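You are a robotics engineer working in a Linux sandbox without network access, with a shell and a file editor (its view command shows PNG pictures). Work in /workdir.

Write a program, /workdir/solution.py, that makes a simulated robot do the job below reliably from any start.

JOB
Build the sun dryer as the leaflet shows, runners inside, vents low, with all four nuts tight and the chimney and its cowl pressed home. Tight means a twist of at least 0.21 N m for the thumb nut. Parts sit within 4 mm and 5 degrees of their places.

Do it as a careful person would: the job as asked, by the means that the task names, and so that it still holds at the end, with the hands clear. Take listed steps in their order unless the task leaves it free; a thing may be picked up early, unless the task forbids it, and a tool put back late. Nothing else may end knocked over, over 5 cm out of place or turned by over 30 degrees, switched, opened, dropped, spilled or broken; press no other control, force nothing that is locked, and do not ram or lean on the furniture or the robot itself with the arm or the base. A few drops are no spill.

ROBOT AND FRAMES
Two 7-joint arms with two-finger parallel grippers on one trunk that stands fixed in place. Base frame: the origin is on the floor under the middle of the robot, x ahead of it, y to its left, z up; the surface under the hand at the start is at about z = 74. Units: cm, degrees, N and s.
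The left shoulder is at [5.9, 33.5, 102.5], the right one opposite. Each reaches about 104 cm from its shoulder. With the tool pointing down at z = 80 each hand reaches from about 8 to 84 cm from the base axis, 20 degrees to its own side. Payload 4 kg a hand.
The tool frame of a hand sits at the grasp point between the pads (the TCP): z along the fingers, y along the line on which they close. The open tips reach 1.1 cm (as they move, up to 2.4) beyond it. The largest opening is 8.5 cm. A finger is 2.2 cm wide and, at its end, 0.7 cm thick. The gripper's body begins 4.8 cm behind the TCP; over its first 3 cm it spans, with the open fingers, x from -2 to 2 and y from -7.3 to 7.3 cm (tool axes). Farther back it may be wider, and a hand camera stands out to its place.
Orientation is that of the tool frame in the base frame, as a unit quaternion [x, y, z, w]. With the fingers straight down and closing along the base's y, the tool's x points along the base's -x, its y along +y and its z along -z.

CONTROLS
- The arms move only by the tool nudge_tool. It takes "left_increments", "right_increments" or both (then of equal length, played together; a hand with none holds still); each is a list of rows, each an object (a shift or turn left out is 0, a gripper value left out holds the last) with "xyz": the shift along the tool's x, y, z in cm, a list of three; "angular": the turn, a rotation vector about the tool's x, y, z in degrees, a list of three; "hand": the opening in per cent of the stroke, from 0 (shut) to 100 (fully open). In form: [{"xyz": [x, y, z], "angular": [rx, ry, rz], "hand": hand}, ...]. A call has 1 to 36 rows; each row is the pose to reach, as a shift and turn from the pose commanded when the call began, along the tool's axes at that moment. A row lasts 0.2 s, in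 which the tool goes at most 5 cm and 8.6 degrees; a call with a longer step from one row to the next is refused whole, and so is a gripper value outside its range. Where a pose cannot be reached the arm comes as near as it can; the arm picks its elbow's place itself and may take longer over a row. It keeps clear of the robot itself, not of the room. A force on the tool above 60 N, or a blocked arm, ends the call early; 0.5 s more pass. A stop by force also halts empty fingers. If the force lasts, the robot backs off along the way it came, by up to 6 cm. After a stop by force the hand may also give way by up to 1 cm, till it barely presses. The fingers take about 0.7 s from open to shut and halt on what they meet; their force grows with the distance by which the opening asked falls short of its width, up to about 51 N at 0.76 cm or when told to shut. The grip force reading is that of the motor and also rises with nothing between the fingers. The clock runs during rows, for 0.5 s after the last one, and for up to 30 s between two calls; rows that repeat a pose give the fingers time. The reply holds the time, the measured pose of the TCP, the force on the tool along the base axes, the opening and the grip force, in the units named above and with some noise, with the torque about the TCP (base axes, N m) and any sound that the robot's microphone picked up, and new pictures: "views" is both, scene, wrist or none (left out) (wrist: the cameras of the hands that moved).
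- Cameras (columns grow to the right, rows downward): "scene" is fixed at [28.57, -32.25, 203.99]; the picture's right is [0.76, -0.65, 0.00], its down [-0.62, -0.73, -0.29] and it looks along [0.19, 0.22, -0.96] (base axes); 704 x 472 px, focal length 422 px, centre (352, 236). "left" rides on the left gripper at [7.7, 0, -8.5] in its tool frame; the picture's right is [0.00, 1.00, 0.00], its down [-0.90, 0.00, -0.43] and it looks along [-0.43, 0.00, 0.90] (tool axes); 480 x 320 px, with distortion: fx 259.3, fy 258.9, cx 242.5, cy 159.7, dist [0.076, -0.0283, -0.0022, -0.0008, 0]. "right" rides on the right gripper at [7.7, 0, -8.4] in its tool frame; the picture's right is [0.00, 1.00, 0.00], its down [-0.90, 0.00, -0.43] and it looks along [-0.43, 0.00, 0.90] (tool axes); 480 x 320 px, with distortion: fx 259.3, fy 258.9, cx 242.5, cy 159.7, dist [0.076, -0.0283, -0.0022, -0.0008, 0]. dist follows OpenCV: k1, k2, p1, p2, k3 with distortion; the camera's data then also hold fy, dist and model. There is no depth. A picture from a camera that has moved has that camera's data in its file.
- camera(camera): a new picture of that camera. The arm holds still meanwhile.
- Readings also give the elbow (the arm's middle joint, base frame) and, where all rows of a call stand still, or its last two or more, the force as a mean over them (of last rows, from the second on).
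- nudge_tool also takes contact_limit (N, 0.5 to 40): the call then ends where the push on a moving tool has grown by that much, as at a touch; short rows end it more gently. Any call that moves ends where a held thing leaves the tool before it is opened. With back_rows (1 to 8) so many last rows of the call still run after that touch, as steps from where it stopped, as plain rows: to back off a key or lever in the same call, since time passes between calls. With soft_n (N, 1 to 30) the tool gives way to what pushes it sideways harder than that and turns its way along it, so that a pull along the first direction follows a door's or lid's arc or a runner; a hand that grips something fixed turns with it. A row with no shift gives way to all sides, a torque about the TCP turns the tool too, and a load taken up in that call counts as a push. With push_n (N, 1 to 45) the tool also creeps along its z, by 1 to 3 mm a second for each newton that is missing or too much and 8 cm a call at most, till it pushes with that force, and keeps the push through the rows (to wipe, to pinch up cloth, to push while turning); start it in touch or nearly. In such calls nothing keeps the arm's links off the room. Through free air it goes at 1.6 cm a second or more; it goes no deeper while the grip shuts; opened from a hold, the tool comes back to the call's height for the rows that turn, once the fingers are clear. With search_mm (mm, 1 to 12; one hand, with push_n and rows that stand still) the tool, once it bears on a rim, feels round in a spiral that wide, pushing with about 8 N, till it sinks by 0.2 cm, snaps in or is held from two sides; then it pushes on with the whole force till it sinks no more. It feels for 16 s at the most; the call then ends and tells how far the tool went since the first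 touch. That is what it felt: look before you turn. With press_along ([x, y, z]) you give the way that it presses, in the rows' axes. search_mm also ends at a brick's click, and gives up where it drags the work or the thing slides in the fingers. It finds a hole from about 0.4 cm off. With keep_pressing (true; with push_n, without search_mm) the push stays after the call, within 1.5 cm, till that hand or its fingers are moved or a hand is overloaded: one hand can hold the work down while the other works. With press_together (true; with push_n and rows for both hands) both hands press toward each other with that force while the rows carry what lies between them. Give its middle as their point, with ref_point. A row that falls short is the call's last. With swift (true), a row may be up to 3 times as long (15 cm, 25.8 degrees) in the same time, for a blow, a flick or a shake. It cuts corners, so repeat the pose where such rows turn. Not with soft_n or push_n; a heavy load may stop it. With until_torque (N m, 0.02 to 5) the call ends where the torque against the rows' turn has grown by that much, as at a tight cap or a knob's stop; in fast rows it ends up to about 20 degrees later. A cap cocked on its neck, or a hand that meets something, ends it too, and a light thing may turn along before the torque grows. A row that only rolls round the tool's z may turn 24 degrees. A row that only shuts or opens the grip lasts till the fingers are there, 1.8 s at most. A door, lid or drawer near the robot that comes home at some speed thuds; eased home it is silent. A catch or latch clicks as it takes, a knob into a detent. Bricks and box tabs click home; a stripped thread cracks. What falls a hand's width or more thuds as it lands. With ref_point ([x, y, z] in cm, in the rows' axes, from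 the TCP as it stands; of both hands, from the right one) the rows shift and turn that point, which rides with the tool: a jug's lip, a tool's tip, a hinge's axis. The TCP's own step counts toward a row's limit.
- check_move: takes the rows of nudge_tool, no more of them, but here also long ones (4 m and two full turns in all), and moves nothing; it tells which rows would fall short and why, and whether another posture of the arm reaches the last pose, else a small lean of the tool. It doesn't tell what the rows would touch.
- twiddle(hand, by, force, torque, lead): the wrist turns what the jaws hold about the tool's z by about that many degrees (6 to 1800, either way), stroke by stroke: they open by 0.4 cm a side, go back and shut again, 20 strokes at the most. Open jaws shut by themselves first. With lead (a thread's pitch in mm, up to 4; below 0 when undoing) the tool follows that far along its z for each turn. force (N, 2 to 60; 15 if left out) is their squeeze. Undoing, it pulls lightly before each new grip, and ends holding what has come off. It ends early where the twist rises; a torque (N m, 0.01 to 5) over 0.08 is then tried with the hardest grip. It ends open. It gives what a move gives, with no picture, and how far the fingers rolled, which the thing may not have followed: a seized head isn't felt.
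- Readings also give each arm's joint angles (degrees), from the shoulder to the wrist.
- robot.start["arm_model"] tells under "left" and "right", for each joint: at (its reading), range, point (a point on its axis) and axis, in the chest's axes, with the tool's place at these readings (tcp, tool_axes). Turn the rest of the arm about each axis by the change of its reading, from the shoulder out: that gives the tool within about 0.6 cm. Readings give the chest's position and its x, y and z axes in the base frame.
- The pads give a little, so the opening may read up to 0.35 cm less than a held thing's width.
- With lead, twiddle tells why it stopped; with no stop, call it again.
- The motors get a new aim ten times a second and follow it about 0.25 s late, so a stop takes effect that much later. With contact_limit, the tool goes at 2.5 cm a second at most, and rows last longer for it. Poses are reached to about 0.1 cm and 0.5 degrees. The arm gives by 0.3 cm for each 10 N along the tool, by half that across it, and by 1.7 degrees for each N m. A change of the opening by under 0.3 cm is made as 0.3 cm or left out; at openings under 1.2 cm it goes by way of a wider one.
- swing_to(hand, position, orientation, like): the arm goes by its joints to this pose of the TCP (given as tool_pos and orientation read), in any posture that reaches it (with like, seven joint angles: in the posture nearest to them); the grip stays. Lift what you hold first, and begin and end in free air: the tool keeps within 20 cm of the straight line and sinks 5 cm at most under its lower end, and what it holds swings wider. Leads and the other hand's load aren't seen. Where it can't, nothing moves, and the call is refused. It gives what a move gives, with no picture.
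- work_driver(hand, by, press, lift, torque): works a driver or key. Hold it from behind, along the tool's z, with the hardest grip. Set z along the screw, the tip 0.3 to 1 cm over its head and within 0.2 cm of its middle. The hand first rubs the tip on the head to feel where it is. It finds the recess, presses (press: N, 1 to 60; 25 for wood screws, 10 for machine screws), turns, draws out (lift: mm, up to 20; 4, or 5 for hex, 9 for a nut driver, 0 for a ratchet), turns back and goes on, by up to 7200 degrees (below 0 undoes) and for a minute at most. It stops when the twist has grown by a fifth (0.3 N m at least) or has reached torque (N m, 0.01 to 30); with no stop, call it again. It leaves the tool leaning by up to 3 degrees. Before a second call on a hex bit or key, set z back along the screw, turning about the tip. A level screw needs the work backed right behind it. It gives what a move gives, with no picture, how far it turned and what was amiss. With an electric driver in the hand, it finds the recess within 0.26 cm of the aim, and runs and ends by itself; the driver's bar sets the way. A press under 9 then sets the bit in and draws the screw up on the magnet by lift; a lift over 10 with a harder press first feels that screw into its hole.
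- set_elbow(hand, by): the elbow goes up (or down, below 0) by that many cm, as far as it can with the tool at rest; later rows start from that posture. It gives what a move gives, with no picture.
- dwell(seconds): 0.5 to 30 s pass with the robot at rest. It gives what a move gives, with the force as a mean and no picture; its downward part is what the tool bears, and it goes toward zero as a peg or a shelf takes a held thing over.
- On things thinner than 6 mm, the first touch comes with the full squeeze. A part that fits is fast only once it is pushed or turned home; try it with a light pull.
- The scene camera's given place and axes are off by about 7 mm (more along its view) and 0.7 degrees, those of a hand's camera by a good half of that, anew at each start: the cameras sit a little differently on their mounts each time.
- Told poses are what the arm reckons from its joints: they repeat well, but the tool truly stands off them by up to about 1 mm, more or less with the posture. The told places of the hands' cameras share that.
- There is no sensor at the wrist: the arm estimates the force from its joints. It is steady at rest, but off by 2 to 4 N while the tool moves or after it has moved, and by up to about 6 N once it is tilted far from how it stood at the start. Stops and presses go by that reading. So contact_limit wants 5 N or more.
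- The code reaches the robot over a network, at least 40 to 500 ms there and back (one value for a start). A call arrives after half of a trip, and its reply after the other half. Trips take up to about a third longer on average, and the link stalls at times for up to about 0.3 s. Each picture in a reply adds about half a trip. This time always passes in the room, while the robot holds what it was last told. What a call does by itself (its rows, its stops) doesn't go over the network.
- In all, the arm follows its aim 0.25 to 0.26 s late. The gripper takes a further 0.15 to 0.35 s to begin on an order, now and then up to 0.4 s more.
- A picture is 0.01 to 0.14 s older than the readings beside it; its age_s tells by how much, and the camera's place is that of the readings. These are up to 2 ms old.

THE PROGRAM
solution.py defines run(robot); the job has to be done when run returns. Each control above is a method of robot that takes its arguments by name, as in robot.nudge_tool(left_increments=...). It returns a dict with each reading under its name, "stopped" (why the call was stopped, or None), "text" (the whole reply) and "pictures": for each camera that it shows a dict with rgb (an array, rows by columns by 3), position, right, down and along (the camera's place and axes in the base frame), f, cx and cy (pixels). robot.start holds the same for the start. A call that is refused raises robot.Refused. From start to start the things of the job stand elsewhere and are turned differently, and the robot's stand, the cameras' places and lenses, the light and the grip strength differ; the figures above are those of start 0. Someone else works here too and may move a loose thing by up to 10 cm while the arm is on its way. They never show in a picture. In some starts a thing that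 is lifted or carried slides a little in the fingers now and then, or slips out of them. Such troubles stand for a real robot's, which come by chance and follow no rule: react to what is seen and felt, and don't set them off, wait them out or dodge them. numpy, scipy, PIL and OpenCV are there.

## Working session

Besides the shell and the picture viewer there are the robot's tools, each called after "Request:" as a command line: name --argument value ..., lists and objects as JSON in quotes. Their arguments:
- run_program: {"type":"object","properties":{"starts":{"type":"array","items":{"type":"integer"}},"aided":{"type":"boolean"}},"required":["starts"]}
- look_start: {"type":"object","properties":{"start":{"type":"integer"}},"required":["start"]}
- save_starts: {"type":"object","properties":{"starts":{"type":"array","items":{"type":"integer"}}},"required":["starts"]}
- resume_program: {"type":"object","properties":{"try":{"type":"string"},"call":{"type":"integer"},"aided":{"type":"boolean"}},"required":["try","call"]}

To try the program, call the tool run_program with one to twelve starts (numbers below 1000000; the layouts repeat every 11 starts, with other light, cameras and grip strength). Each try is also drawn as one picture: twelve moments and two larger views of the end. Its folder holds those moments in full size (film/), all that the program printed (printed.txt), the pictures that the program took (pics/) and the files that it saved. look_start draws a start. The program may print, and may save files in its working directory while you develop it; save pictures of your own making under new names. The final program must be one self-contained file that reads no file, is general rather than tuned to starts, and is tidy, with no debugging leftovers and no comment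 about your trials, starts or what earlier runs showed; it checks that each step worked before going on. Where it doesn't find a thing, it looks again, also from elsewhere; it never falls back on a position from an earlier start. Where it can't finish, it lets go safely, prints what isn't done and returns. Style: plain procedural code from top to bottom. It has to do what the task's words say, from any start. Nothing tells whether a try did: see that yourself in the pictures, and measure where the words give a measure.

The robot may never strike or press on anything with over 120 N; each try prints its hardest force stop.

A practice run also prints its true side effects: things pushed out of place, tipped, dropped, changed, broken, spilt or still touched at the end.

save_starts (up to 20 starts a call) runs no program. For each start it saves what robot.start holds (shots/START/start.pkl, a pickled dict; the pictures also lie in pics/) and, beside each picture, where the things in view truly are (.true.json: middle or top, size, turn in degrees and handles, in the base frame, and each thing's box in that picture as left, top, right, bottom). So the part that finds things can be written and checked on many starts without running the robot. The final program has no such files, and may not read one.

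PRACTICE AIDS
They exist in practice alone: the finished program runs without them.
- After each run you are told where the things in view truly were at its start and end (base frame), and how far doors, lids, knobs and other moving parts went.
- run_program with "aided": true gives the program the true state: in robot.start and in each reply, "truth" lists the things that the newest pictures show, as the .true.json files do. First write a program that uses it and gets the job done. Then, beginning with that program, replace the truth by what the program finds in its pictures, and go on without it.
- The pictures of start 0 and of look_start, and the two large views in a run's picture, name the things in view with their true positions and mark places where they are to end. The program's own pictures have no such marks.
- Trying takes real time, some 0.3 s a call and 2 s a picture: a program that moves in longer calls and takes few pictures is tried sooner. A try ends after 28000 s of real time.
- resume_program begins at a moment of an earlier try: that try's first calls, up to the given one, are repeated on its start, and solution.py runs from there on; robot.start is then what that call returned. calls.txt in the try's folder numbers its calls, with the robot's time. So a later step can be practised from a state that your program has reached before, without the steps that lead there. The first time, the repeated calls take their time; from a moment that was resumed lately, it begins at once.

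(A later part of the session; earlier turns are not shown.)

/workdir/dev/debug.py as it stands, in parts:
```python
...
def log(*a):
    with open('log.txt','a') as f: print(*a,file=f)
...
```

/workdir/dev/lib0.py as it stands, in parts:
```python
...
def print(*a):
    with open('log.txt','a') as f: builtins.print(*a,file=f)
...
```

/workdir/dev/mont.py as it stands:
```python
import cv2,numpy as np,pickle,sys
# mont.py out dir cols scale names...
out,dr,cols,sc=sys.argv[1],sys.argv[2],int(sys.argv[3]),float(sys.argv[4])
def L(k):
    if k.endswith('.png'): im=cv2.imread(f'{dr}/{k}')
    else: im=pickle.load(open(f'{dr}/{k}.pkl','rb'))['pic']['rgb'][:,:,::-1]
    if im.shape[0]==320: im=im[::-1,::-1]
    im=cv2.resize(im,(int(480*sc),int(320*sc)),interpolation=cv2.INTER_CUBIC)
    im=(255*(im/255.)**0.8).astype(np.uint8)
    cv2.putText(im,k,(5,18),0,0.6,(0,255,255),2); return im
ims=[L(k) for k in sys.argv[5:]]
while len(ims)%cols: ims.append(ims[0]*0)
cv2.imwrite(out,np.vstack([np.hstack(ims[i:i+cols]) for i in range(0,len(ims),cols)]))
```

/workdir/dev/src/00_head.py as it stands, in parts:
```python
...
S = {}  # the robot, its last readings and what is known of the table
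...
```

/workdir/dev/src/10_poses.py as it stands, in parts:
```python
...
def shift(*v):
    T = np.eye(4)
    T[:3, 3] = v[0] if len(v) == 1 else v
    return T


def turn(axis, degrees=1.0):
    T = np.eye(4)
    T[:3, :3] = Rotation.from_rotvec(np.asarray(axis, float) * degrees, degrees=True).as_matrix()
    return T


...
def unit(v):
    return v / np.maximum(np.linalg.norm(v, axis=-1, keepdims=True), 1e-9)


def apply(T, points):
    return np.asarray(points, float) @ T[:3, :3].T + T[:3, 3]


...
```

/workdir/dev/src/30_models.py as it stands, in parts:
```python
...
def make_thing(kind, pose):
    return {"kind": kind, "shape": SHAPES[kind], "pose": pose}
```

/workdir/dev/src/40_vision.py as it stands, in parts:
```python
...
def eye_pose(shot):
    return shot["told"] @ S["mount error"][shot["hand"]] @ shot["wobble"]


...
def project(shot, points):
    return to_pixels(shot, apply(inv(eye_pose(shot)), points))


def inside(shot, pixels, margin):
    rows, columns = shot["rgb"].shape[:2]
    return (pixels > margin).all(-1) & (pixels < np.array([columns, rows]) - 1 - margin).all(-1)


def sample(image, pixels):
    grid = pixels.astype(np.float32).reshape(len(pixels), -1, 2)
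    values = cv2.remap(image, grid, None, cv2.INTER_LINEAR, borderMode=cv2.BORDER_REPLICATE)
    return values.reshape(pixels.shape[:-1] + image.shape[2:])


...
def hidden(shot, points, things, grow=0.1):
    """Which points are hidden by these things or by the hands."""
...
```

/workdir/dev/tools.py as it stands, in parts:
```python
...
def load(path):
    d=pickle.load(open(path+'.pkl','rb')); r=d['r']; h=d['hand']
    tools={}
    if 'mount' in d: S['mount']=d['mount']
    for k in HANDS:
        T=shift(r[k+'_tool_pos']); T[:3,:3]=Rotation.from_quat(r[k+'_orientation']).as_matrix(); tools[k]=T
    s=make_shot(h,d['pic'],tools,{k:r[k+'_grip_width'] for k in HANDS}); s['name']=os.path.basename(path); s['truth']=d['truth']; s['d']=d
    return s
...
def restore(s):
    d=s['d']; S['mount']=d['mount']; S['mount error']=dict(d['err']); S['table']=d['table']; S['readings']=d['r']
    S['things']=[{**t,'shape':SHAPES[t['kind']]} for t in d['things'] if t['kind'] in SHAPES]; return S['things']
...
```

Request:
run_program --starts '[0,1,2,3,4,5,6,7,8,9,10]' --aided true

```text
start 0: the program ran to its end; ended at 70 s after 33 calls; force stops 0; side effects: none; picture: runs/007_start0/film.png
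truly, at the start (base frame, cm): dryer base middle [49.2, -9.9, 75.2], turned -85.0 degrees; corner post middle [50.0, -32.5, 82.4], turned -90.0 degrees; corner post middle [55.2, -32.5, 82.4], turned -90.0 degrees; corner post middle [60.4, -32.5, 82.4], turned -90.0 degrees; corner post middle [65.6, -32.5, 82.4], turned -90.0 degrees; end wall middle [69.3, -6.9, 80.3], turned 105.0 degrees; vented wall middle [76.4, -5.0, 80.3], turned -75.0 degrees; end wall middle [72.5, -6.1, 80.3], turned 105.0 degrees; vented wall middle [79.7, -4.1, 80.3], turned -75.0 degrees; heat plate middle [64.5, 33.8, 75.4], turned -89.0 degrees; drying screen middle [35.9, -54.5, 75.4], turned -86.0 degrees; drying screen middle [68.8, -53.5, 75.4], turned -54.0 degrees; glazed lid middle [39.5, 40.6, 75.9], turned -84.0 degrees; thermometer middle [35.2, 15.9, 75.7], turned -135.0 degrees; thumb nut middle [25.1, 11.2, 74.8], turned -129.0 degrees; thumb nut middle [46.8, 13.3, 76.0], turned 115.0 degrees
truly, at the end (base frame, cm): dryer base middle [49.2, -9.9, 75.2], turned -85.0 degrees; corner post middle [50.0, -32.5, 82.4], turned -90.0 degrees; corner post middle [55.2, -32.5, 82.4], turned -90.0 degrees; corner post middle [60.4, -32.5, 82.4], turned -90.0 degrees; corner post middle [65.6, -32.5, 82.4], turned -90.0 degrees; end wall middle [69.3, -6.9, 80.3], turned 105.0 degrees; vented wall middle [76.4, -5.0, 80.3], turned -75.0 degrees; end wall middle [72.5, -6.1, 80.3], turned 105.0 degrees; vented wall middle [79.7, -4.1, 80.3], turned -75.0 degrees; heat plate middle [64.5, 33.8, 75.4], turned -89.0 degrees; drying screen middle [35.9, -54.5, 75.4], turned -86.0 degrees; drying screen middle [68.8, -53.5, 75.4], turned -54.0 degrees; glazed lid middle [39.5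, 40.6, 75.9], turned -84.0 degrees; thermometer middle [35.2, 15.9, 75.7], turned -135.0 degrees; thumb nut middle [25.1, 11.2, 74.8], turned -129.0 degrees; thumb nut middle [46.8, 13.3, 76.0], turned 115.0 degrees

start 1: the program ran to its end; ended at 77 s after 33 calls; force stops 0; side effects: none; picture: runs/007_start1/film.png
truly, at the start (base frame, cm): dryer base middle [51.4, -8.6, 75.2], turned -89.0 degrees; corner post middle [51.9, -29.0, 82.4], turned -90.0 degrees; corner post middle [57.1, -29.1, 82.4], turned -90.0 degrees; corner post middle [62.3, -29.1, 82.4], turned -90.0 degrees; corner post middle [67.5, -29.1, 82.4], turned -90.0 degrees; end wall middle [68.1, -8.4, 80.3], turned 90.0 degrees; vented wall middle [75.5, -8.4, 80.3], turned -90.0 degrees; end wall middle [71.5, -8.4, 80.3], turned 90.0 degrees; vented wall middle [78.9, -8.4, 80.3], turned -90.0 degrees; heat plate middle [65.3, 30.4, 75.4], turned -177.0 degrees; drying screen middle [38.5, -50.2, 75.4], turned -86.0 degrees; drying screen middle [63.9, -53.7, 75.4], turned 110.0 degrees; glazed lid middle [38.6, 35.1, 75.9], turned -86.0 degrees; thermometer middle [32.0, -10.5, 75.7], turned -163.0 degrees; thumb nut middle [24.9, 13.3, 74.8], turned -122.0 degrees; thumb nut middle [45.6, 14.2, 74.8], turned 140.0 degrees
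truly, at the end (base frame, cm): dryer base middle [51.4, -8.6, 75.2], turned -89.0 degrees; corner post middle [51.9, -29.0, 82.4], turned -90.0 degrees; corner post middle [57.1, -29.1, 82.4], turned -90.0 degrees; corner post middle [62.3, -29.1, 82.4], turned -90.0 degrees; corner post middle [67.5, -29.1, 82.4], turned -90.0 degrees; end wall middle [68.1, -8.4, 80.3], turned 90.0 degrees; vented wall middle [75.5, -8.4, 80.3], turned -90.0 degrees; end wall middle [71.5, -8.4, 80.3], turned 90.0 degrees; vented wall middle [78.9, -8.4, 80.3], turned -90.0 degrees; heat plate middle [65.3, 30.4, 75.4], turned -177.0 degrees; drying screen middle [38.5, -50.2, 75.4], turned -86.0 degrees; drying screen middle [63.9, -53.7, 75.4], turned 110.0 degrees; glazed lid middle [38.6, 35.1, 75.9], turned -86.0 degrees; thermometer middle [32.0, -10.5, 75.7], turned -163.0 degrees; thumb nut middle [24.9, 13.3, 74.8], turned -122.0 degrees; thumb nut middle [45.6, 14.2, 74.8], turned 140.0 degrees

start 2: the program ran to its end; ended at 74 s after 33 calls; force stops 0; side effects: none; picture: runs/007_start2/film.png
truly, at the start (base frame, cm): dryer base middle [50.0, -15.0, 75.2], turned -90.0 degrees; corner post middle [45.1, -36.3, 82.4], turned -99.0 degrees; corner post middle [50.2, -37.1, 82.4], turned -99.0 degrees; corner post middle [55.3, -37.9, 82.4], turned -99.0 degrees; corner post middle [60.5, -38.8, 82.4], turned -99.0 degrees; end wall middle [67.4, -24.2, 80.3], turned 95.0 degrees; vented wall middle [74.8, -23.5, 80.3], turned -85.0 degrees; end wall middle [70.8, -23.9, 80.3], turned 95.0 degrees; vented wall middle [78.2, -23.2, 80.3], turned -85.0 degrees; heat plate middle [66.6, 34.8, 75.4], turned -116.0 degrees; drying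 screen middle [33.6, -66.8, 75.4], turned 96.0 degrees; drying screen middle [63.4, -62.1, 75.4], turned 15.0 degrees; glazed lid middle [38.3, 36.6, 75.9], turned -98.0 degrees; thermometer middle [27.6, -21.2, 75.7], turned -5.0 degrees; thumb nut middle [41.9, 13.9, 74.8], turned -74.0 degrees; thumb nut middle [76.2, 2.4, 74.8], turned 134.0 degrees
truly, at the end (base frame, cm): dryer base middle [50.0, -15.0, 75.2], turned -90.0 degrees; corner post middle [45.1, -36.3, 82.4], turned -99.0 degrees; corner post middle [50.2, -37.1, 82.4], turned -99.0 degrees; corner post middle [55.3, -37.9, 82.4], turned -99.0 degrees; corner post middle [60.5, -38.8, 82.4], turned -99.0 degrees; end wall middle [67.4, -24.2, 80.3], turned 95.0 degrees; vented wall middle [74.8, -23.5, 80.3], turned -85.0 degrees; end wall middle [70.8, -23.9, 80.3], turned 95.0 degrees; vented wall middle [78.2, -23.2, 80.3], turned -85.0 degrees; heat plate middle [66.6, 34.8, 75.4], turned -116.0 degrees; drying screen middle [33.6, -66.8, 75.4], turned 96.0 degrees; drying screen middle [63.4, -62.1, 75.4], turned 15.0 degrees; glazed lid middle [38.3, 36.6, 75.9], turned -98.0 degrees; thermometer middle [27.6, -21.2, 75.7], turned -5.0 degrees; thumb nut middle [41.9, 13.9, 74.8], turned -74.0 degrees; thumb nut middle [76.2, 2.4, 74.8], turned 134.0 degrees

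start 3: the program ran to its end; ended at 67 s after 33 calls; force stops 0; side effects: none; picture: runs/007_start3/film.png
truly, at the start (base frame, cm): dryer base middle [49.8, -14.1, 75.2], turned -96.0 degrees; corner post middle [40.8, -38.2, 82.4], turned -86.0 degrees; corner post middle [46.0, -37.8, 82.4], turned -86.0 degrees; corner post middle [51.2, -37.4, 82.4], turned -86.0 degrees; corner post middle [56.4, -37.1, 82.4], turned -86.0 degrees; end wall middle [69.5, -26.5, 80.3], turned 119.0 degrees; vented wall middle [76.1, -22.9, 80.3], turned -61.0 degrees; end wall middle [72.5, -24.8, 80.3], turned 119.0 degrees; vented wall middle [79.0, -21.2, 80.3], turned -61.0 degrees; heat plate middle [63.9, 28.6, 75.4], turned 104.0 degrees; drying screen middle [37.8, -57.7, 75.4], turned -91.0 degrees; drying screen middle [69.2, -59.0, 75.4], turned -69.0 degrees; glazed lid middle [36.3, 35.9, 75.9], turned 79.0 degrees; thermometer middle [28.5, -27.1, 75.7], turned 120.0 degrees; thumb nut middle [34.3, 5.7, 74.8], turned -89.0 degrees; thumb nut middle [68.2, -3.1, 74.8], turned -39.0 degrees
truly, at the end (base frame, cm): dryer base middle [49.8, -14.1, 75.2], turned -96.0 degrees; corner post middle [40.8, -38.2, 82.4], turned -86.0 degrees; corner post middle [46.0, -37.8, 82.4], turned -86.0 degrees; corner post middle [51.2, -37.4, 82.4], turned -86.0 degrees; corner post middle [56.4, -37.1, 82.4], turned -86.0 degrees; end wall middle [69.5, -26.5, 80.3], turned 119.0 degrees; vented wall middle [76.1, -22.9, 80.3], turned -61.0 degrees; end wall middle [72.5, -24.8, 80.3], turned 119.0 degrees; vented wall middle [79.0, -21.2, 80.3], turned -61.0 degrees; heat plate middle [63.9, 28.6, 75.4], turned 104.0 degrees; drying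 screen middle [37.8, -57.7, 75.4], turned -91.0 degrees; drying screen middle [69.2, -59.0, 75.4], turned -69.0 degrees; glazed lid middle [36.3, 35.9, 75.9], turned 79.0 degrees; thermometer middle [28.5, -27.1, 75.7], turned 120.0 degrees; thumb nut middle [34.3, 5.7, 74.8], turned -89.0 degrees; thumb nut middle [68.2, -3.1, 74.8], turned -39.0 degrees

start 4: the program ran to its end; ended at 66 s after 32 calls; force stops 0; side effects: none; picture: runs/007_start4/film.png
truly, at the start (base frame, cm): dryer base middle [50.0, -15.0, 75.2], turned -90.0 degrees; corner post middle [39.0, -35.5, 82.4], turned -94.0 degrees; corner post middle [44.1, -35.8, 82.4], turned -94.0 degrees; corner post middle [49.3, -36.2, 82.4], turned -94.0 degrees; corner post middle [54.5, -36.5, 82.4], turned -94.0 degrees; end wall middle [67.4, -15.2, 80.3], turned 72.0 degrees; vented wall middle [74.4, -17.6, 80.3], turned -108.0 degrees; end wall middle [70.6, -16.3, 80.3], turned 72.0 degrees; vented wall middle [77.7, -18.6, 80.3], turned -108.0 degrees; heat plate middle [67.5, 25.8, 75.4], turned 79.0 degrees; drying screen middle [38.2, -66.1, 75.4], turned -86.0 degrees; drying screen middle [69.2, -56.6, 75.4], turned -51.0 degrees; glazed lid middle [43.7, 29.4, 75.9], turned 91.0 degrees; thermometer middle [26.2, 2.8, 75.7], turned 93.0 degrees; thumb nut middle [68.2, 1.9, 74.8], turned -29.0 degrees; thumb nut middle [25.2, 14.5, 74.8], turned 93.0 degrees
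truly, at the end (base frame, cm): dryer base middle [50.0, -15.0, 75.2], turned -90.0 degrees; corner post middle [39.0, -35.5, 82.4], turned -94.0 degrees; corner post middle [44.1, -35.8, 82.4], turned -94.0 degrees; corner post middle [49.3, -36.2, 82.4], turned -94.0 degrees; corner post middle [54.5, -36.5, 82.4], turned -94.0 degrees; end wall middle [67.4, -15.2, 80.3], turned 72.0 degrees; vented wall middle [74.4, -17.6, 80.3], turned -108.0 degrees; end wall middle [70.6, -16.3, 80.3], turned 72.0 degrees; vented wall middle [77.7, -18.6, 80.3], turned -108.0 degrees; heat plate middle [67.5, 25.8, 75.4], turned 79.0 degrees; drying screen middle [38.2, -66.1, 75.4], turned -86.0 degrees; drying screen middle [69.2, -56.6, 75.4], turned -51.0 degrees; glazed lid middle [43.7, 29.4, 75.9], turned 91.0 degrees; thermometer middle [26.2, 2.8, 75.7], turned 93.0 degrees; thumb nut middle [68.2, 1.9, 74.8], turned -29.0 degrees; thumb nut middle [25.2, 14.5, 74.8], turned 93.0 degrees

start 5: the program ran to its end; ended at 68 s after 33 calls; force stops 0; side effects: none; picture: runs/007_start5/film.png
truly, at the start (base frame, cm): dryer base middle [55.0, -13.4, 75.2], turned -91.0 degrees; corner post middle [58.8, -38.3, 82.4], turned -86.0 degrees; corner post middle [64.0, -37.9, 82.4], turned -86.0 degrees; corner post middle [69.2, -37.5, 82.4], turned -86.0 degrees; corner post middle [74.4, -37.1, 82.4], turned -86.0 degrees; end wall middle [70.5, -15.0, 80.3], turned 94.0 degrees; vented wall middle [77.9, -14.5, 80.3], turned -86.0 degrees; end wall middle [73.9, -14.8, 80.3], turned 94.0 degrees; vented wall middle [81.3, -14.3, 80.3], turned -86.0 degrees; heat plate middle [70.9, 30.9, 75.4], turned 155.0 degrees; drying screen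 middle [44.5, -60.2, 75.4], turned 83.0 degrees; drying screen middle [72.8, -56.5, 75.4], turned 154.0 degrees; glazed lid middle [43.0, 31.7, 75.9], turned -90.0 degrees; thermometer middle [36.6, -14.7, 75.7], turned 96.0 degrees; thumb nut middle [54.5, 9.7, 76.0], turned -165.0 degrees; thumb nut middle [76.2, 12.3, 74.8], turned 175.0 degrees
truly, at the end (base frame, cm): dryer base middle [55.0, -13.4, 75.2], turned -91.0 degrees; corner post middle [58.8, -38.3, 82.4], turned -86.0 degrees; corner post middle [64.0, -37.9, 82.4], turned -86.0 degrees; corner post middle [69.2, -37.5, 82.4], turned -86.0 degrees; corner post middle [74.4, -37.1, 82.4], turned -86.0 degrees; end wall middle [70.5, -15.0, 80.3], turned 94.0 degrees; vented wall middle [77.9, -14.5, 80.3], turned -86.0 degrees; end wall middle [73.9, -14.8, 80.3], turned 94.0 degrees; vented wall middle [81.3, -14.3, 80.3], turned -86.0 degrees; heat plate middle [70.9, 30.9, 75.4], turned 155.0 degrees; drying screen middle [44.5, -60.2, 75.4], turned 83.0 degrees; drying screen middle [72.8, -56.5, 75.4], turned 154.0 degrees; glazed lid middle [43.0, 31.7, 75.9], turned -90.0 degrees; thermometer middle [36.6, -14.7, 75.7], turned 96.0 degrees; thumb nut middle [54.5, 9.7, 76.0], turned -165.0 degrees; thumb nut middle [76.2, 12.3, 74.8], turned 175.0 degrees

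start 6: the program crashed; ended at 32 s after 16 calls; force stops 0; side effects: none; picture: runs/007_start6/film.png
truly, at the start (base frame, cm): dryer base middle [49.2, -15.4, 75.2], turned -90.0 degrees; corner post middle [33.5, -37.8, 82.4], turned -90.0 degrees; corner post middle [38.7, -37.9, 82.4], turned -90.0 degrees; corner post middle [43.9, -37.9, 82.4], turned -90.0 degrees; corner post middle [49.1, -38.0, 82.4], turned -90.0 degrees; end wall middle [66.7, -21.5, 80.3], turned 73.0 degrees; vented wall middle [73.8, -23.7, 80.3], turned -107.0 degrees; end wall middle [69.9, -22.5, 80.3], turned 73.0 degrees; vented wall middle [77.0, -24.7, 80.3], turned -107.0 degrees; heat plate middle [65.5, 31.9, 75.4], turned -94.0 degrees; drying screen middle [33.8, -58.1, 75.4], turned -94.0 degrees; drying screen middle [72.5, -54.3, 75.4], turned -57.0 degrees; glazed lid middle [39.0, 35.8, 75.9], turned 79.0 degrees; thermometer middle [37.4, 11.1, 75.7], turned -104.0 degrees; thumb nut middle [28.0, 8.2, 74.8], turned 133.0 degrees; thumb nut middle [71.0, 3.0, 74.8], turned -65.0 degrees
truly, at the end (base frame, cm): dryer base middle [49.2, -15.4, 75.2], turned -90.0 degrees; corner post middle [33.5, -37.8, 82.4], turned -90.0 degrees; corner post middle [38.7, -37.9, 82.4], turned -90.0 degrees; corner post middle [43.9, -37.9, 82.4], turned -90.0 degrees; corner post middle [49.1, -38.0, 82.4], turned -90.0 degrees; end wall middle [66.7, -21.5, 80.3], turned 73.0 degrees; vented wall middle [73.8, -23.7, 80.3], turned -107.0 degrees; end wall middle [69.9, -22.5, 80.3], turned 73.0 degrees; vented wall middle [77.0, -24.7, 80.3], turned -107.0 degrees; heat plate middle [65.5, 31.9, 75.4], turned -94.0 degrees; drying screen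 middle [33.8, -58.1, 75.4], turned -94.0 degrees; drying screen middle [72.5, -54.3, 75.4], turned -57.0 degrees; glazed lid middle [39.0, 35.8, 75.9], turned 79.0 degrees; thermometer middle [37.4, 11.1, 75.7], turned -104.0 degrees; thumb nut middle [28.0, 8.2, 74.8], turned 133.0 degrees; thumb nut middle [71.0, 3.0, 74.8], turned -65.0 degrees
Traceback (most recent call last):
  File "solution.py", line 802, in run
    travel(hand,goal,8.5)
    ~~~~~~^^^^^^^^^^^^^^^
  File "solution.py", line 704, in travel
    stopped = follow(hand, up + across + down, width)
  File "solution.py", line 628, in follow
    stopped = command("nudge_tool", **{hand + "_increments": rows}, **options)["stopped"]
              ~~~~~~~^^^^^^^^^^^^^^^^^^^^^^^^^^^^^^^^^^^^^^^^^^^^^^^^^^^^^^^^^
  File "solution.py", line 774, in command
    try: r=_command(name,**k)
           ~~~~~~~~^^^^^^^^^^
  File "solution.py", line 546, in command
    reply = getattr(S["robot"], name)(**arguments)
Refused: row 21 steps farther than a row can; nothing moved

start 7: the program ran to its end; ended at 66 s after 33 calls; force stops 0; side effects: none; picture: runs/007_start7/film.png
truly, at the start (base frame, cm): dryer base middle [50.4, -9.4, 75.2], turned -90.0 degrees; corner post middle [46.6, -31.2, 82.4], turned -99.0 degrees; corner post middle [51.7, -32.1, 82.4], turned -99.0 degrees; corner post middle [56.8, -32.9, 82.4], turned -99.0 degrees; corner post middle [62.0, -33.7, 82.4], turned -99.0 degrees; end wall middle [68.5, -3.5, 80.3], turned 89.0 degrees; vented wall middle [76.0, -3.6, 80.3], turned -91.0 degrees; end wall middle [71.9, -3.6, 80.3], turned 89.0 degrees; vented wall middle [79.4, -3.7, 80.3], turned -91.0 degrees; heat plate middle [67.5, 36.2, 75.4], turned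 -84.0 degrees; drying screen middle [36.4, -55.2, 75.4], turned -82.0 degrees; drying screen middle [72.3, -59.0, 75.4], turned -128.0 degrees; glazed lid middle [37.9, 35.9, 75.9], turned -87.0 degrees; thermometer middle [29.8, 10.5, 75.7], turned -23.0 degrees; thumb nut middle [71.4, 10.7, 74.8], turned 129.0 degrees; thumb nut middle [34.0, -6.9, 74.8], turned 28.0 degrees
truly, at the end (base frame, cm): dryer base middle [50.4, -9.4, 75.2], turned -90.0 degrees; corner post middle [46.6, -31.2, 82.4], turned -99.0 degrees; corner post middle [51.7, -32.1, 82.4], turned -99.0 degrees; corner post middle [56.8, -32.9, 82.4], turned -99.0 degrees; corner post middle [62.0, -33.7, 82.4], turned -99.0 degrees; end wall middle [68.5, -3.5, 80.3], turned 89.0 degrees; vented wall middle [76.0, -3.6, 80.3], turned -91.0 degrees; end wall middle [71.9, -3.6, 80.3], turned 89.0 degrees; vented wall middle [79.4, -3.7, 80.3], turned -91.0 degrees; heat plate middle [67.5, 36.2, 75.4], turned -84.0 degrees; drying screen middle [36.4, -55.2, 75.4], turned -82.0 degrees; drying screen middle [72.3, -59.0, 75.4], turned -128.0 degrees; glazed lid middle [37.9, 35.9, 75.9], turned -87.0 degrees; thermometer middle [29.8, 10.5, 75.7], turned -23.0 degrees; thumb nut middle [71.4, 10.7, 74.8], turned 129.0 degrees; thumb nut middle [34.0, -6.9, 74.8], turned 28.0 degrees

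start 8: the program ran to its end; ended at 68 s after 33 calls; force stops 0; side effects: none; picture: runs/007_start8/film.png
truly, at the start (base frame, cm): dryer base middle [50.9, -6.4, 75.2], turned -87.0 degrees; corner post middle [45.6, -28.5, 82.4], turned -88.0 degrees; corner post middle [50.8, -28.3, 82.4], turned -88.0 degrees; corner post middle [56.0, -28.1, 82.4], turned -88.0 degrees; corner post middle [61.2, -28.0, 82.4], turned -88.0 degrees; end wall middle [67.1, -8.0, 80.3], turned 90.0 degrees; vented wall middle [74.5, -8.1, 80.3], turned -90.0 degrees; end wall middle [70.5, -8.1, 80.3], turned 90.0 degrees; vented wall middle [77.9, -8.1, 80.3], turned -90.0 degrees; heat plate middle [63.3, 47.3, 75.4], turned 88.0 degrees; drying screen middle [36.7, -49.5, 75.4], turned -81.0 degrees; drying screen middle [64.5, -53.4, 75.4], turned -49.0 degrees; glazed lid middle [38.3, 41.3, 75.9], turned -86.0 degrees; thermometer middle [33.1, 7.1, 75.2], turned 97.0 degrees; thumb nut middle [32.5, 10.8, 74.8], turned -112.0 degrees; thumb nut middle [78.7, 17.0, 74.8], turned 74.0 degrees
truly, at the end (base frame, cm): dryer base middle [50.9, -6.4, 75.2], turned -87.0 degrees; corner post middle [45.6, -28.5, 82.4], turned -88.0 degrees; corner post middle [50.8, -28.3, 82.4], turned -88.0 degrees; corner post middle [56.0, -28.1, 82.4], turned -88.0 degrees; corner post middle [61.2, -28.0, 82.4], turned -88.0 degrees; end wall middle [67.1, -8.0, 80.3], turned 90.0 degrees; vented wall middle [74.5, -8.1, 80.3], turned -90.0 degrees; end wall middle [70.5, -8.1, 80.3], turned 90.0 degrees; vented wall middle [77.9, -8.1, 80.3], turned -90.0 degrees; heat plate middle [63.3, 47.3, 75.4], turned 88.0 degrees; drying screen middle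 [36.7, -49.5, 75.4], turned -81.0 degrees; drying screen middle [64.5, -53.4, 75.4], turned -49.0 degrees; glazed lid middle [38.3, 41.3, 75.9], turned -86.0 degrees; thermometer middle [33.1, 7.1, 75.2], turned 97.0 degrees; thumb nut middle [32.5, 10.8, 74.8], turned -112.0 degrees; thumb nut middle [78.7, 17.0, 74.8], turned 74.0 degrees

start 9: the program ran to its end; ended at 69 s after 32 calls; force stops 0; side effects: none; picture: runs/007_start9/film.png
truly, at the start (base frame, cm): dryer base middle [45.2, -19.5, 75.2], turned -88.0 degrees; corner post middle [35.4, -43.1, 82.4], turned -94.0 degrees; corner post middle [40.6, -43.4, 82.4], turned -94.0 degrees; corner post middle [45.8, -43.8, 82.4], turned -94.0 degrees; corner post middle [51.0, -44.2, 82.4], turned -94.0 degrees; end wall middle [63.7, -27.1, 80.3], turned 85.0 degrees; vented wall middle [71.2, -27.8, 80.3], turned -95.0 degrees; end wall middle [67.1, -27.4, 80.3], turned 85.0 degrees; vented wall middle [74.5, -28.1, 80.3], turned -95.0 degrees; heat plate middle [59.9, 23.5, 75.4], turned 105.0 degrees; drying screen middle [28.7, -64.4, 75.4], turned -95.0 degrees; drying screen middle [49.4, -73.0, 75.4], turned 95.0 degrees; glazed lid middle [32.2, 24.5, 75.9], turned -84.0 degrees; thermometer middle [26.8, -16.4, 75.2], turned 29.0 degrees; thumb nut middle [32.8, 3.3, 74.8], turned -117.0 degrees; thumb nut middle [62.0, -0.4, 74.8], turned 146.0 degrees
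truly, at the end (base frame, cm): dryer base middle [45.2, -19.5, 75.2], turned -88.0 degrees; corner post middle [35.4, -43.1, 82.4], turned -94.0 degrees; corner post middle [40.6, -43.4, 82.4], turned -94.0 degrees; corner post middle [45.8, -43.8, 82.4], turned -94.0 degrees; corner post middle [51.0, -44.2, 82.4], turned -94.0 degrees; end wall middle [63.7, -27.1, 80.3], turned 85.0 degrees; vented wall middle [71.2, -27.8, 80.3], turned -95.0 degrees; end wall middle [67.1, -27.4, 80.3], turned 85.0 degrees; vented wall middle [74.5, -28.1, 80.3], turned -95.0 degrees; heat plate middle [59.9, 23.5, 75.4], turned 105.0 degrees; drying screen middle [28.7, -64.4, 75.4], turned -95.0 degrees; drying screen middle [49.4, -73.0, 75.4], turned 95.0 degrees; glazed lid middle [32.2, 24.5, 75.9], turned -84.0 degrees; thermometer middle [26.8, -16.4, 75.2], turned 29.0 degrees; thumb nut middle [32.8, 3.3, 74.8], turned -117.0 degrees; thumb nut middle [62.0, -0.4, 74.8], turned 146.0 degrees

start 10: the program ran to its end; ended at 83 s after 34 calls; force stops 0; side effects: none; picture: runs/007_start10/film.png
truly, at the start (base frame, cm): dryer base middle [55.6, -20.8, 75.2], turned -91.0 degrees; corner post middle [54.9, -46.4, 82.4], turned -84.0 degrees; corner post middle [60.1, -45.8, 82.4], turned -84.0 degrees; corner post middle [65.3, -45.3, 82.4], turned -84.0 degrees; corner post middle [70.4, -44.7, 82.4], turned -84.0 degrees; end wall middle [75.4, -22.9, 80.3], turned 88.0 degrees; vented wall middle [82.9, -23.2, 80.3], turned -92.0 degrees; end wall middle [78.8, -23.1, 80.3], turned 88.0 degrees; vented wall middle [86.3, -23.3, 80.3], turned -92.0 degrees; heat plate middle [73.5, 27.4, 75.4], turned -77.0 degrees; drying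 screen middle [39.4, -63.8, 75.4], turned -91.0 degrees; drying screen middle [71.8, -66.4, 75.4], turned 134.0 degrees; glazed lid middle [44.8, 29.5, 75.9], turned 83.0 degrees; thermometer middle [36.2, -22.9, 75.7], turned -74.0 degrees; thumb nut middle [35.9, 1.3, 74.8], turned 167.0 degrees; thumb nut middle [67.5, 6.7, 74.8], turned 90.0 degrees
truly, at the end (base frame, cm): dryer base middle [55.6, -20.8, 75.2], turned -91.0 degrees; corner post middle [54.9, -46.4, 82.4], turned -84.0 degrees; corner post middle [60.1, -45.8, 82.4], turned -84.0 degrees; corner post middle [65.3, -45.3, 82.4], turned -84.0 degrees; corner post middle [70.4, -44.7, 82.4], turned -84.0 degrees; end wall middle [75.4, -22.9, 80.3], turned 88.0 degrees; vented wall middle [82.9, -23.2, 80.3], turned -92.0 degrees; end wall middle [78.8, -23.1, 80.3], turned 88.0 degrees; vented wall middle [86.3, -23.3, 80.3], turned -92.0 degrees; heat plate middle [73.5, 27.4, 75.4], turned -77.0 degrees; drying screen middle [39.4, -63.8, 75.4], turned -91.0 degrees; drying screen middle [71.8, -66.4, 75.4], turned 134.0 degrees; glazed lid middle [44.8, 29.5, 75.9], turned 83.0 degrees; thumb nut middle [35.9, 1.3, 74.8], turned 167.0 degrees; thumb nut middle [29.4, -3.1, 74.8], turned 20.0 degrees; thumb nut middle [67.5, 6.7, 74.8], turned 90.0 degrees
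```

```bash
cd /workdir; ls runs/007_start0; cut -c1-230 runs/007_start10/log.txt; python3 dev/mont.py view/a.png runs/007_start0 4 0.9 s001 s002 s003 s004 s005 s006 s007 s008 s009 s010 s011 s012 s013 s014
```

```text
calls.txt
film
film.png
log.txt
pics
printed.txt
s001.pkl
s002.pkl
s003.pkl
s004.pkl
s005.pkl
s006.pkl
s007.pkl
s008.pkl
s009.pkl
s010.pkl
s011.pkl
s012.pkl
s013.pkl
s014.pkl
solution.py
#1 t=1.7 rt=2 _run_module_as_main/_run_code/travel l nudge n=5  p=[44.57, -7.95, 106.75] F=[0.9, 0.3, 0.2] T=[-0.02, 0.01, 0.0] w=8.51 q=[36, 46, -22, 37, 8, 106, 129]  left joints allow a turn about the tool's z of: [50.0, -320.0
#2 photo left s001
#3 t=6.0 rt=6 _run_module_as_main/_run_code/travel l nudge n=14  p=[49.46, -2.8, 94.99] F=[-1.3, -0.4, 1.5] T=[0.17, -0.26, -0.03] w=8.51 q=[23, 29, -9, 93, -22, 44, 64]  left joints allow a turn about the tool's z of: [180.0, -27
#4 photo left s002
#5 t=10.8 rt=11 _run_module_as_main/_run_code/travel l nudge n=18  p=[48.56, -8.58, 95.18] F=[-0.4, 0.5, 0.5] T=[-0.18, -0.09, -0.03] w=8.51 q=[72, 41, 33, 73, -2, 62, -66]  left joints allow a turn about the tool's z of: [270.0, 
#6 photo left s003
#7 t=15.9 rt=16 _run_module_as_main/_run_code/travel l nudge n=19  p=[33.04, 4.23, 109.32] F=[0.7, -0.8, 1.1] T=[0.26, 0.03, -0.16] w=8.51 q=[39, 2, 6, 99, -19, 68, 63]  left joints allow a turn about the tool's z of: [110.0, -230
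#8 photo left s004
#9 t=19.4 rt=21 _run_module_as_main/_run_code/travel l nudge n=7  p=[40.35, 31.14, 111.02] F=[-0.1, -0.1, 1.8] T=[0.1, -0.1, -0.09] w=8.51 q=[10, 10, 22, 86, -15, 95, 132]  left joints allow a turn about the tool's z of: [40.0, -3
#10 photo left s005
#11 t=23.1 rt=25 _run_module_as_main/_run_code/travel l nudge n=8  p=[57.18, 32.52, 108.08] F=[0.3, 0.3, 0.4] T=[-0.01, 0.08, 0.05] w=8.51 q=[5, 32, 11, 56, -6, 97, 174]  left joints allow a turn about the tool's z of: [0.0, -360.
#12 photo left s006
#13 t=26.2 rt=29 _run_module_as_main/_run_code/travel l nudge n=6  p=[59.29, 10.15, 105.31] F=[-2.8, 0.3, -1.0] T=[0.0, -0.48, -0.11] w=8.51 q=[26, 40, 7, 48, -5, 93, 169]  left joints allow a turn about the tool's z of: [10.0, -3
#14 photo left s007
#15 t=31.9 rt=35 _run_module_as_main/_run_code/travel r nudge n=22  p=[46.89, -24.21, 97.6] F=[-1.2, 0.5, 0.1] T=[0.07, -0.26, -0.01] w=8.51 q=[21, 32, 16, 80, -8, 88, -21]  right joints allow a turn about the tool's z of: [200.0,
#16 t=37.1 rt=39 _run_module_as_main/_run_code/travel r nudge n=22  p=[46.81, -13.97, 103.67] F=[-1.0, -1.4, -2.1] T=[0.16, -0.11, -0.1] w=8.51 q=[9, 32, -25, 68, 8, 94, 112]  right joints allow a turn about the tool's z of: [340.
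#17 t=38.9 rt=43 _run_module_as_main/_run_code/travel r nudge n=5  p=[46.54, -11.89, 106.8] F=[-1.8, -1.3, -1.8] T=[0.17, -0.14, -0.11] w=8.51 q=[6, 31, -34, 67, 10, 95, 143]  right joints allow a turn about the tool's z of: [360.
#18 photo right s008
#19 t=42.7 rt=47 _run_code/travel/park l nudge n=9  p=[42.19, 41.84, 106.01] F=[-1.1, 0.7, -1.1] T=[-0.09, -0.13, -0.03] w=8.51 q=[0, 9, 17, 94, -3, 77, 158]  left joints allow a turn about the tool's z of: [20.0, -360.0]
#20 t=46.6 rt=51 _run_module_as_main/_run_code/travel r nudge n=15  p=[54.56, -2.79, 98.09] F=[-2.0, -0.8, -0.1] T=[0.31, -0.3, 0.02] w=8.51 q=[29, 39, -6, 63, 4, 78, 36]  right joints allow a turn about the tool's z of: [240.0, -
#21 photo right s009
#22 t=50.7 rt=56 _run_module_as_main/_run_code/travel r nudge n=14  p=[50.65, -9.51, 95.23] F=[-0.8, -0.3, 0.4] T=[0.01, -0.03, -0.14] w=8.51 q=[55, 25, 24, 99, 9, 46, -60]  right joints allow a turn about the tool's z of: [180.0,
#23 photo right s010
#24 t=55.9 rt=62 _run_module_as_main/_run_code/travel r nudge n=20  p=[33.04, -22.3, 109.21] F=[1.4, 0.8, -0.5] T=[0.01, -0.02, -0.03] w=8.51 q=[23, -6, 21, 107, -19, 78, 92]  right joints allow a turn about the tool's z of: [270.
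#25 photo right s011
#26 t=59.0 rt=67 _run_module_as_main/_run_code/travel r nudge n=9  p=[40.58, -53.24, 111.18] F=[-0.4, 1.5, -1.2] T=[0.02, -0.04, 0.0] w=8.51 q=[-16, 24, 32, 69, -16, 106, 165]  right joints allow a turn about the tool's z of: [360
#27 photo right s012
#28 t=64.7 rt=74 _run_module_as_main/_run_code/travel r nudge n=22  p=[47.42, -53.29, 109.66] F=[-2.8, 0.1, -1.3] T=[0.11, -0.4, -0.14] w=8.51 q=[6, 40, 74, 62, -35, 110, 13]  right joints allow a turn about the tool's z of: [190.
#29 t=69.6 rt=80 _run_module_as_main/_run_code/travel r nudge n=20  p=[55.2, -52.44, 108.01] F=[-2.3, -0.3, -1.2] T=[0.13, -0.27, 0.01] w=8.51 q=[5, 47, 75, 52, -44, 110, -142]  right joints allow a turn about the tool's z of: [40
#30 photo right s013
#31 t=75.3 rt=86 _run_module_as_main/_run_code/travel r nudge n=22  p=[53.97, -39.26, 98.31] F=[0.5, -0.7, -0.4] T=[0.16, 0.01, -0.09] w=8.51 q=[8, 48, 34, 55, -17, 106, -4]  right joints allow a turn about the tool's z of: [190.0
#32 t=80.5 rt=92 _run_module_as_main/_run_code/travel r nudge n=22  p=[59.38, -25.43, 100.91] F=[-1.8, 0.2, -0.4] T=[0.0, -0.24, -0.1] w=8.51 q=[7, 42, -6, 52, 6, 96, 128]  right joints allow a turn about the tool's z of: [330.0, 
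#33 t=82.9 rt=95 _run_module_as_main/_run_code/travel r nudge n=7  p=[61.12, -19.93, 105.33] F=[-1.9, 0.3, -1.3] T=[-0.08, -0.33, -0.12] w=8.51 q=[5, 38, -19, 52, 11, 91, 170]  right joints allow a turn about the tool's z of: [360
#34 photo right s014
```

View /workdir/view/a.png

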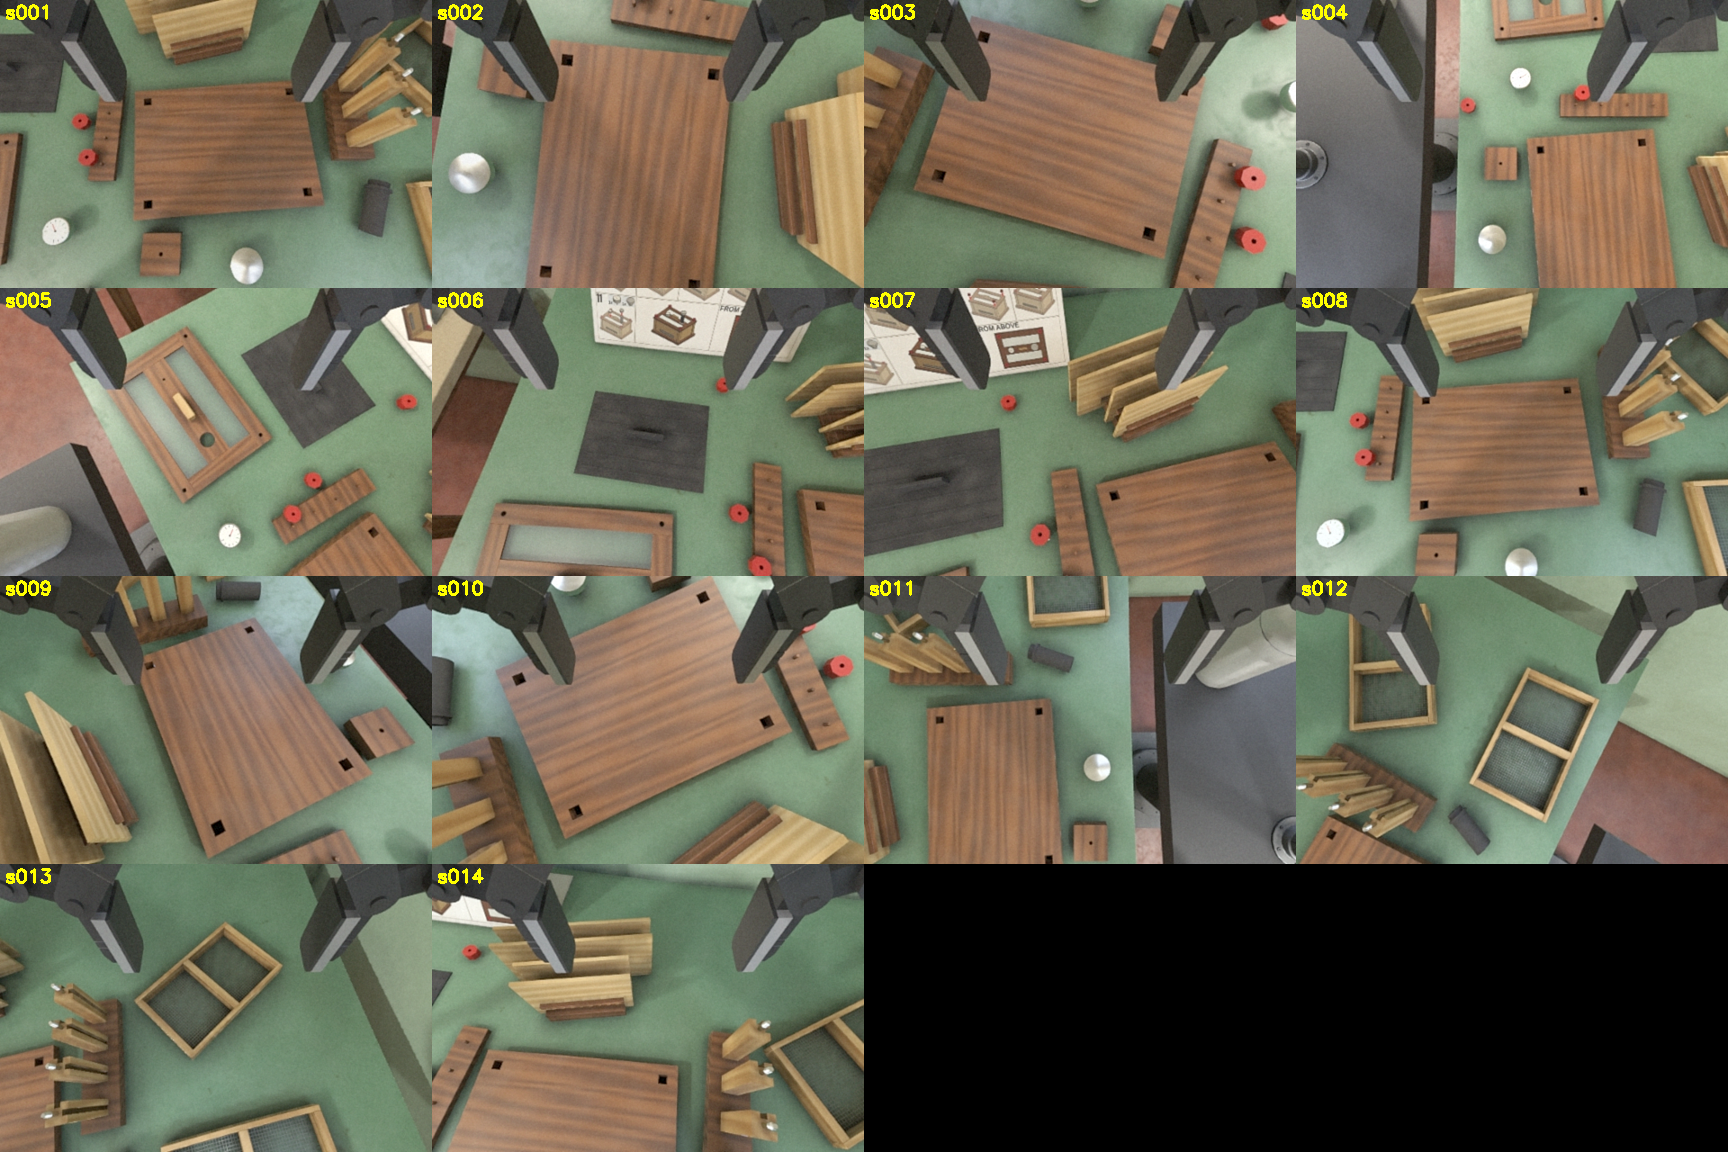

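```bash
cd /workdir
cat >> dev/tools.py <<'EOF'

KINDS={'dryer base':('base',1.2),'corner post':('post',-5.8),'end wall':('end wall',-5.5),'vented wall':('vented wall',-5.5),'heat plate':('heat plate',-1.4),'drying screen':('screen',-1.4),'glazed lid':('lid',-1.85),'thermometer':('thermometer',-1.7),'thumb nut':('nut',-0.85)}
def true_things(truths):
    out=[]
    for tr in truths:
        for t in tr or []:
            k,dz=KINDS[t['name']]
            P=shift(np.array(t['centre'],float))@turn(Z,t['yaw'])@shift(0,-0.39*(k=='end wall'),dz)
            if not any(o['kind']==k and np.linalg.norm(o['pose'][:3,3]-P[:3,3])<0.5 for o in out): out.append({**make_thing(k,P),'tilt':t.get('tilt')})
    return out
def survey(n,run='007'):
    shots=[load(f[:-4]) for f in sorted(glob.glob(f'/workdir/runs/{run}_start{n}/s*.pkl'))]
    restore(shots[0]); S['things']=[]
    return shots,true_things([s['truth'] for s in shots])
EOF
cat > dev/t.py <<'EOF'
from tools import *
def table_colour(rgb):
    r,g,b=rgb[::4,::4].reshape(-1,3).T+1
    m=(g>1.12*r)&(g>1.08*b)
    return np.median(np.c_[r,g,b][m],0),m.mean()
PTS={'base':[(x,y,0) for x in range(-11,12,2) for y in range(-9,10,2)],'heat plate':[(x,y,.2) for x in range(-10,11,2) for y in (-7,-5,-3,3,5,7)],
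 'screen':[(x,0,2.8) for x in (-12.1,12.1)]+[(0,y,2.8) for y in range(-6,7)],'lid':[(x,y,1.2) for x in range(-11,12,2) for y in (-9.2,9.2)],'nut':[(.9,0,1.7),(-.9,0,1.7),(0,.9,1.7),(0,-.9,1.7)],
 'thermometer':[(1,0,3.25),(-1,0,3.25),(0,1,3.25),(0,-1,3.25)],'post':[(x,y,z) for x,y in ((1.2,.8),(-1.2,0),(.8,1.2),(0,-1.2)) for z in (3,6,9)],'vented wall':[(x,y,z) for x in range(-10,11,4) for y in (-.31,.31) for z in (7,9)],'end wall':[(x,y,z) for x in range(-6,7,4) for y in (-.31,.31) for z in (7,9)]}
res={}
for n in range(11):
    shots,th=survey(n)
    line=[]
    for s in shots:
        tc,share=table_colour(s['rgb'])
        if s['name'] in('s001','s005','s008','s012'): line.append(f"{tc.round().astype(int)}")
        for t in th:
            if t['kind']=='thermometer' and n in(8,9): continue
            P=apply(t['pose'],PTS[t['kind']]); px=project(s,P); k=inside(s,px,3)
            eye=eye_pose(s)[:3,3]
            k&=~hidden(s,P+0.5*unit(eye-P),th,0.0)
            if k.any(): res.setdefault(t['kind'],[]).append(np.log((sample(s['rgb'],px[k])+1)/tc))
        P=np.array([(x,y,74.) for x in range(25,80,3) for y in range(-70,45,3)]); px=project(s,P); k=inside(s,px,3)&~hidden(s,P,th,1.0)
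        res.setdefault('table',[]).append(np.log((sample(s['rgb'],px[k])+1)/tc))
    print(n,*line)
im=np.zeros((700,1400,3),np.uint8)
cols={'table':(0,160,0),'base':(30,60,160),'lid':(60,90,200),'heat plate':(120,120,120),'screen':(0,255,255),'post':(0,200,200),'vented wall':(100,200,255),'end wall':(100,200,255),'nut':(0,0,255),'thermometer':(255,255,255)}
for k,c in cols.items():
    v=np.vstack(res[k]); a=v[:,0]-v[:,1]; b=v[:,1]-v[:,2]; l=v.mean(1)
    print(k,len(v),'r-g',np.percentile(a,[2,50,98]),'g-b',np.percentile(b,[2,50,98]),'l',np.percentile(l,[2,50,98]))
    for x,y,z in zip(a,b,l):
        cv2.circle(im,(int(150+x*300),int(400-y*300)),1,c,-1); cv2.circle(im,(int(850+x*300),int(250-z*250)),1,c,-1)
for g in np.arange(-0.4,1.9,0.2):
    for o in (150,850): cv2.putText(im,'%.1f'%g,(int(o+g*300)-10,690),0,0.4,(255,255,255))
for g in np.arange(-1.6,1.3,0.2): cv2.putText(im,'%.1f'%g,(0,int(400-g*300)),0,0.4,(255,255,255)); cv2.putText(im,'%.1f'%g,(700,int(250-g*250)),0,0.4,(255,255,255))
cv2.imwrite('/workdir/view/a.png',im)
EOF
cd dev; python3 t.py
```

```text
0 [ 95 119  91] [114 143 108] [101 130 104] [ 92 120  92]
1 [ 97 117  90] [ 99 121  91] [ 96 119  94] [ 80 102  78]
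2 [103 126  96] [118 146 109] [139 177 140] [ 99 131 101]
3 [ 93 117  96] [105 135 108] [ 92 119  95] [ 79 105  82]
4 [ 90 112  88] [108 136 108] [ 91 110  85] [76 96 72]
5 [107 138 112] [117 150 119] [118 144 113] [ 94 116  88]
6 [111 129  96] [122 144 107]
7 [ 92 116  93] [106 135 106] [102 123  93] [ 91 112  82]
8 [ 86 106  82] [104 130  97] [ 88 115  91] [ 82 108  83]
9 [ 84 107  83] [101 129 101] [102 123  93] [ 87 107  79]
10 [ 94 117  89] [105 131  97] [107 130  97] [ 87 109  78]
table 16200 r-g [-0.033  0.017  0.626] g-b [-0.203 -0.006  0.134] l [-0.786  0.003  0.463]
base 11482 r-g [0.444 0.589 0.656] g-b [-0.155  0.07   0.188] l [-0.425 -0.137  0.205]
lid 568 r-g [0.472 0.573 0.637] g-b [-0.075  0.029  0.134] l [-0.308 -0.078  0.184]
heat plate 2383 r-g [0.223 0.27  0.31 ] g-b [-0.264 -0.219 -0.168] l [-0.856 -0.648 -0.393]
screen 454 r-g [0.415 0.458 0.515] g-b [0.013 0.13  0.214] l [0.011 0.408 0.678]
post 983 r-g [0.179 0.506 0.6  ] g-b [-0.03   0.207  0.417] l [-0.648 -0.003  0.383]
vented wall 345 r-g [0.416 0.489 0.573] g-b [0.108 0.202 0.429] l [-0.792 -0.139  0.411]
end wall 664 r-g [0.381 0.443 0.549] g-b [0.089 0.181 0.348] l [-0.921  0.27   0.586]
nut 523 r-g [0.08  1.306 1.778] g-b [-0.233 -0.096  0.079] l [-1.062 -0.235  0.33 ]
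thermometer 138 r-g [0.145 0.226 0.325] g-b [-0.299 -0.224 -0.148] l [0.413 0.807 1.003]
```

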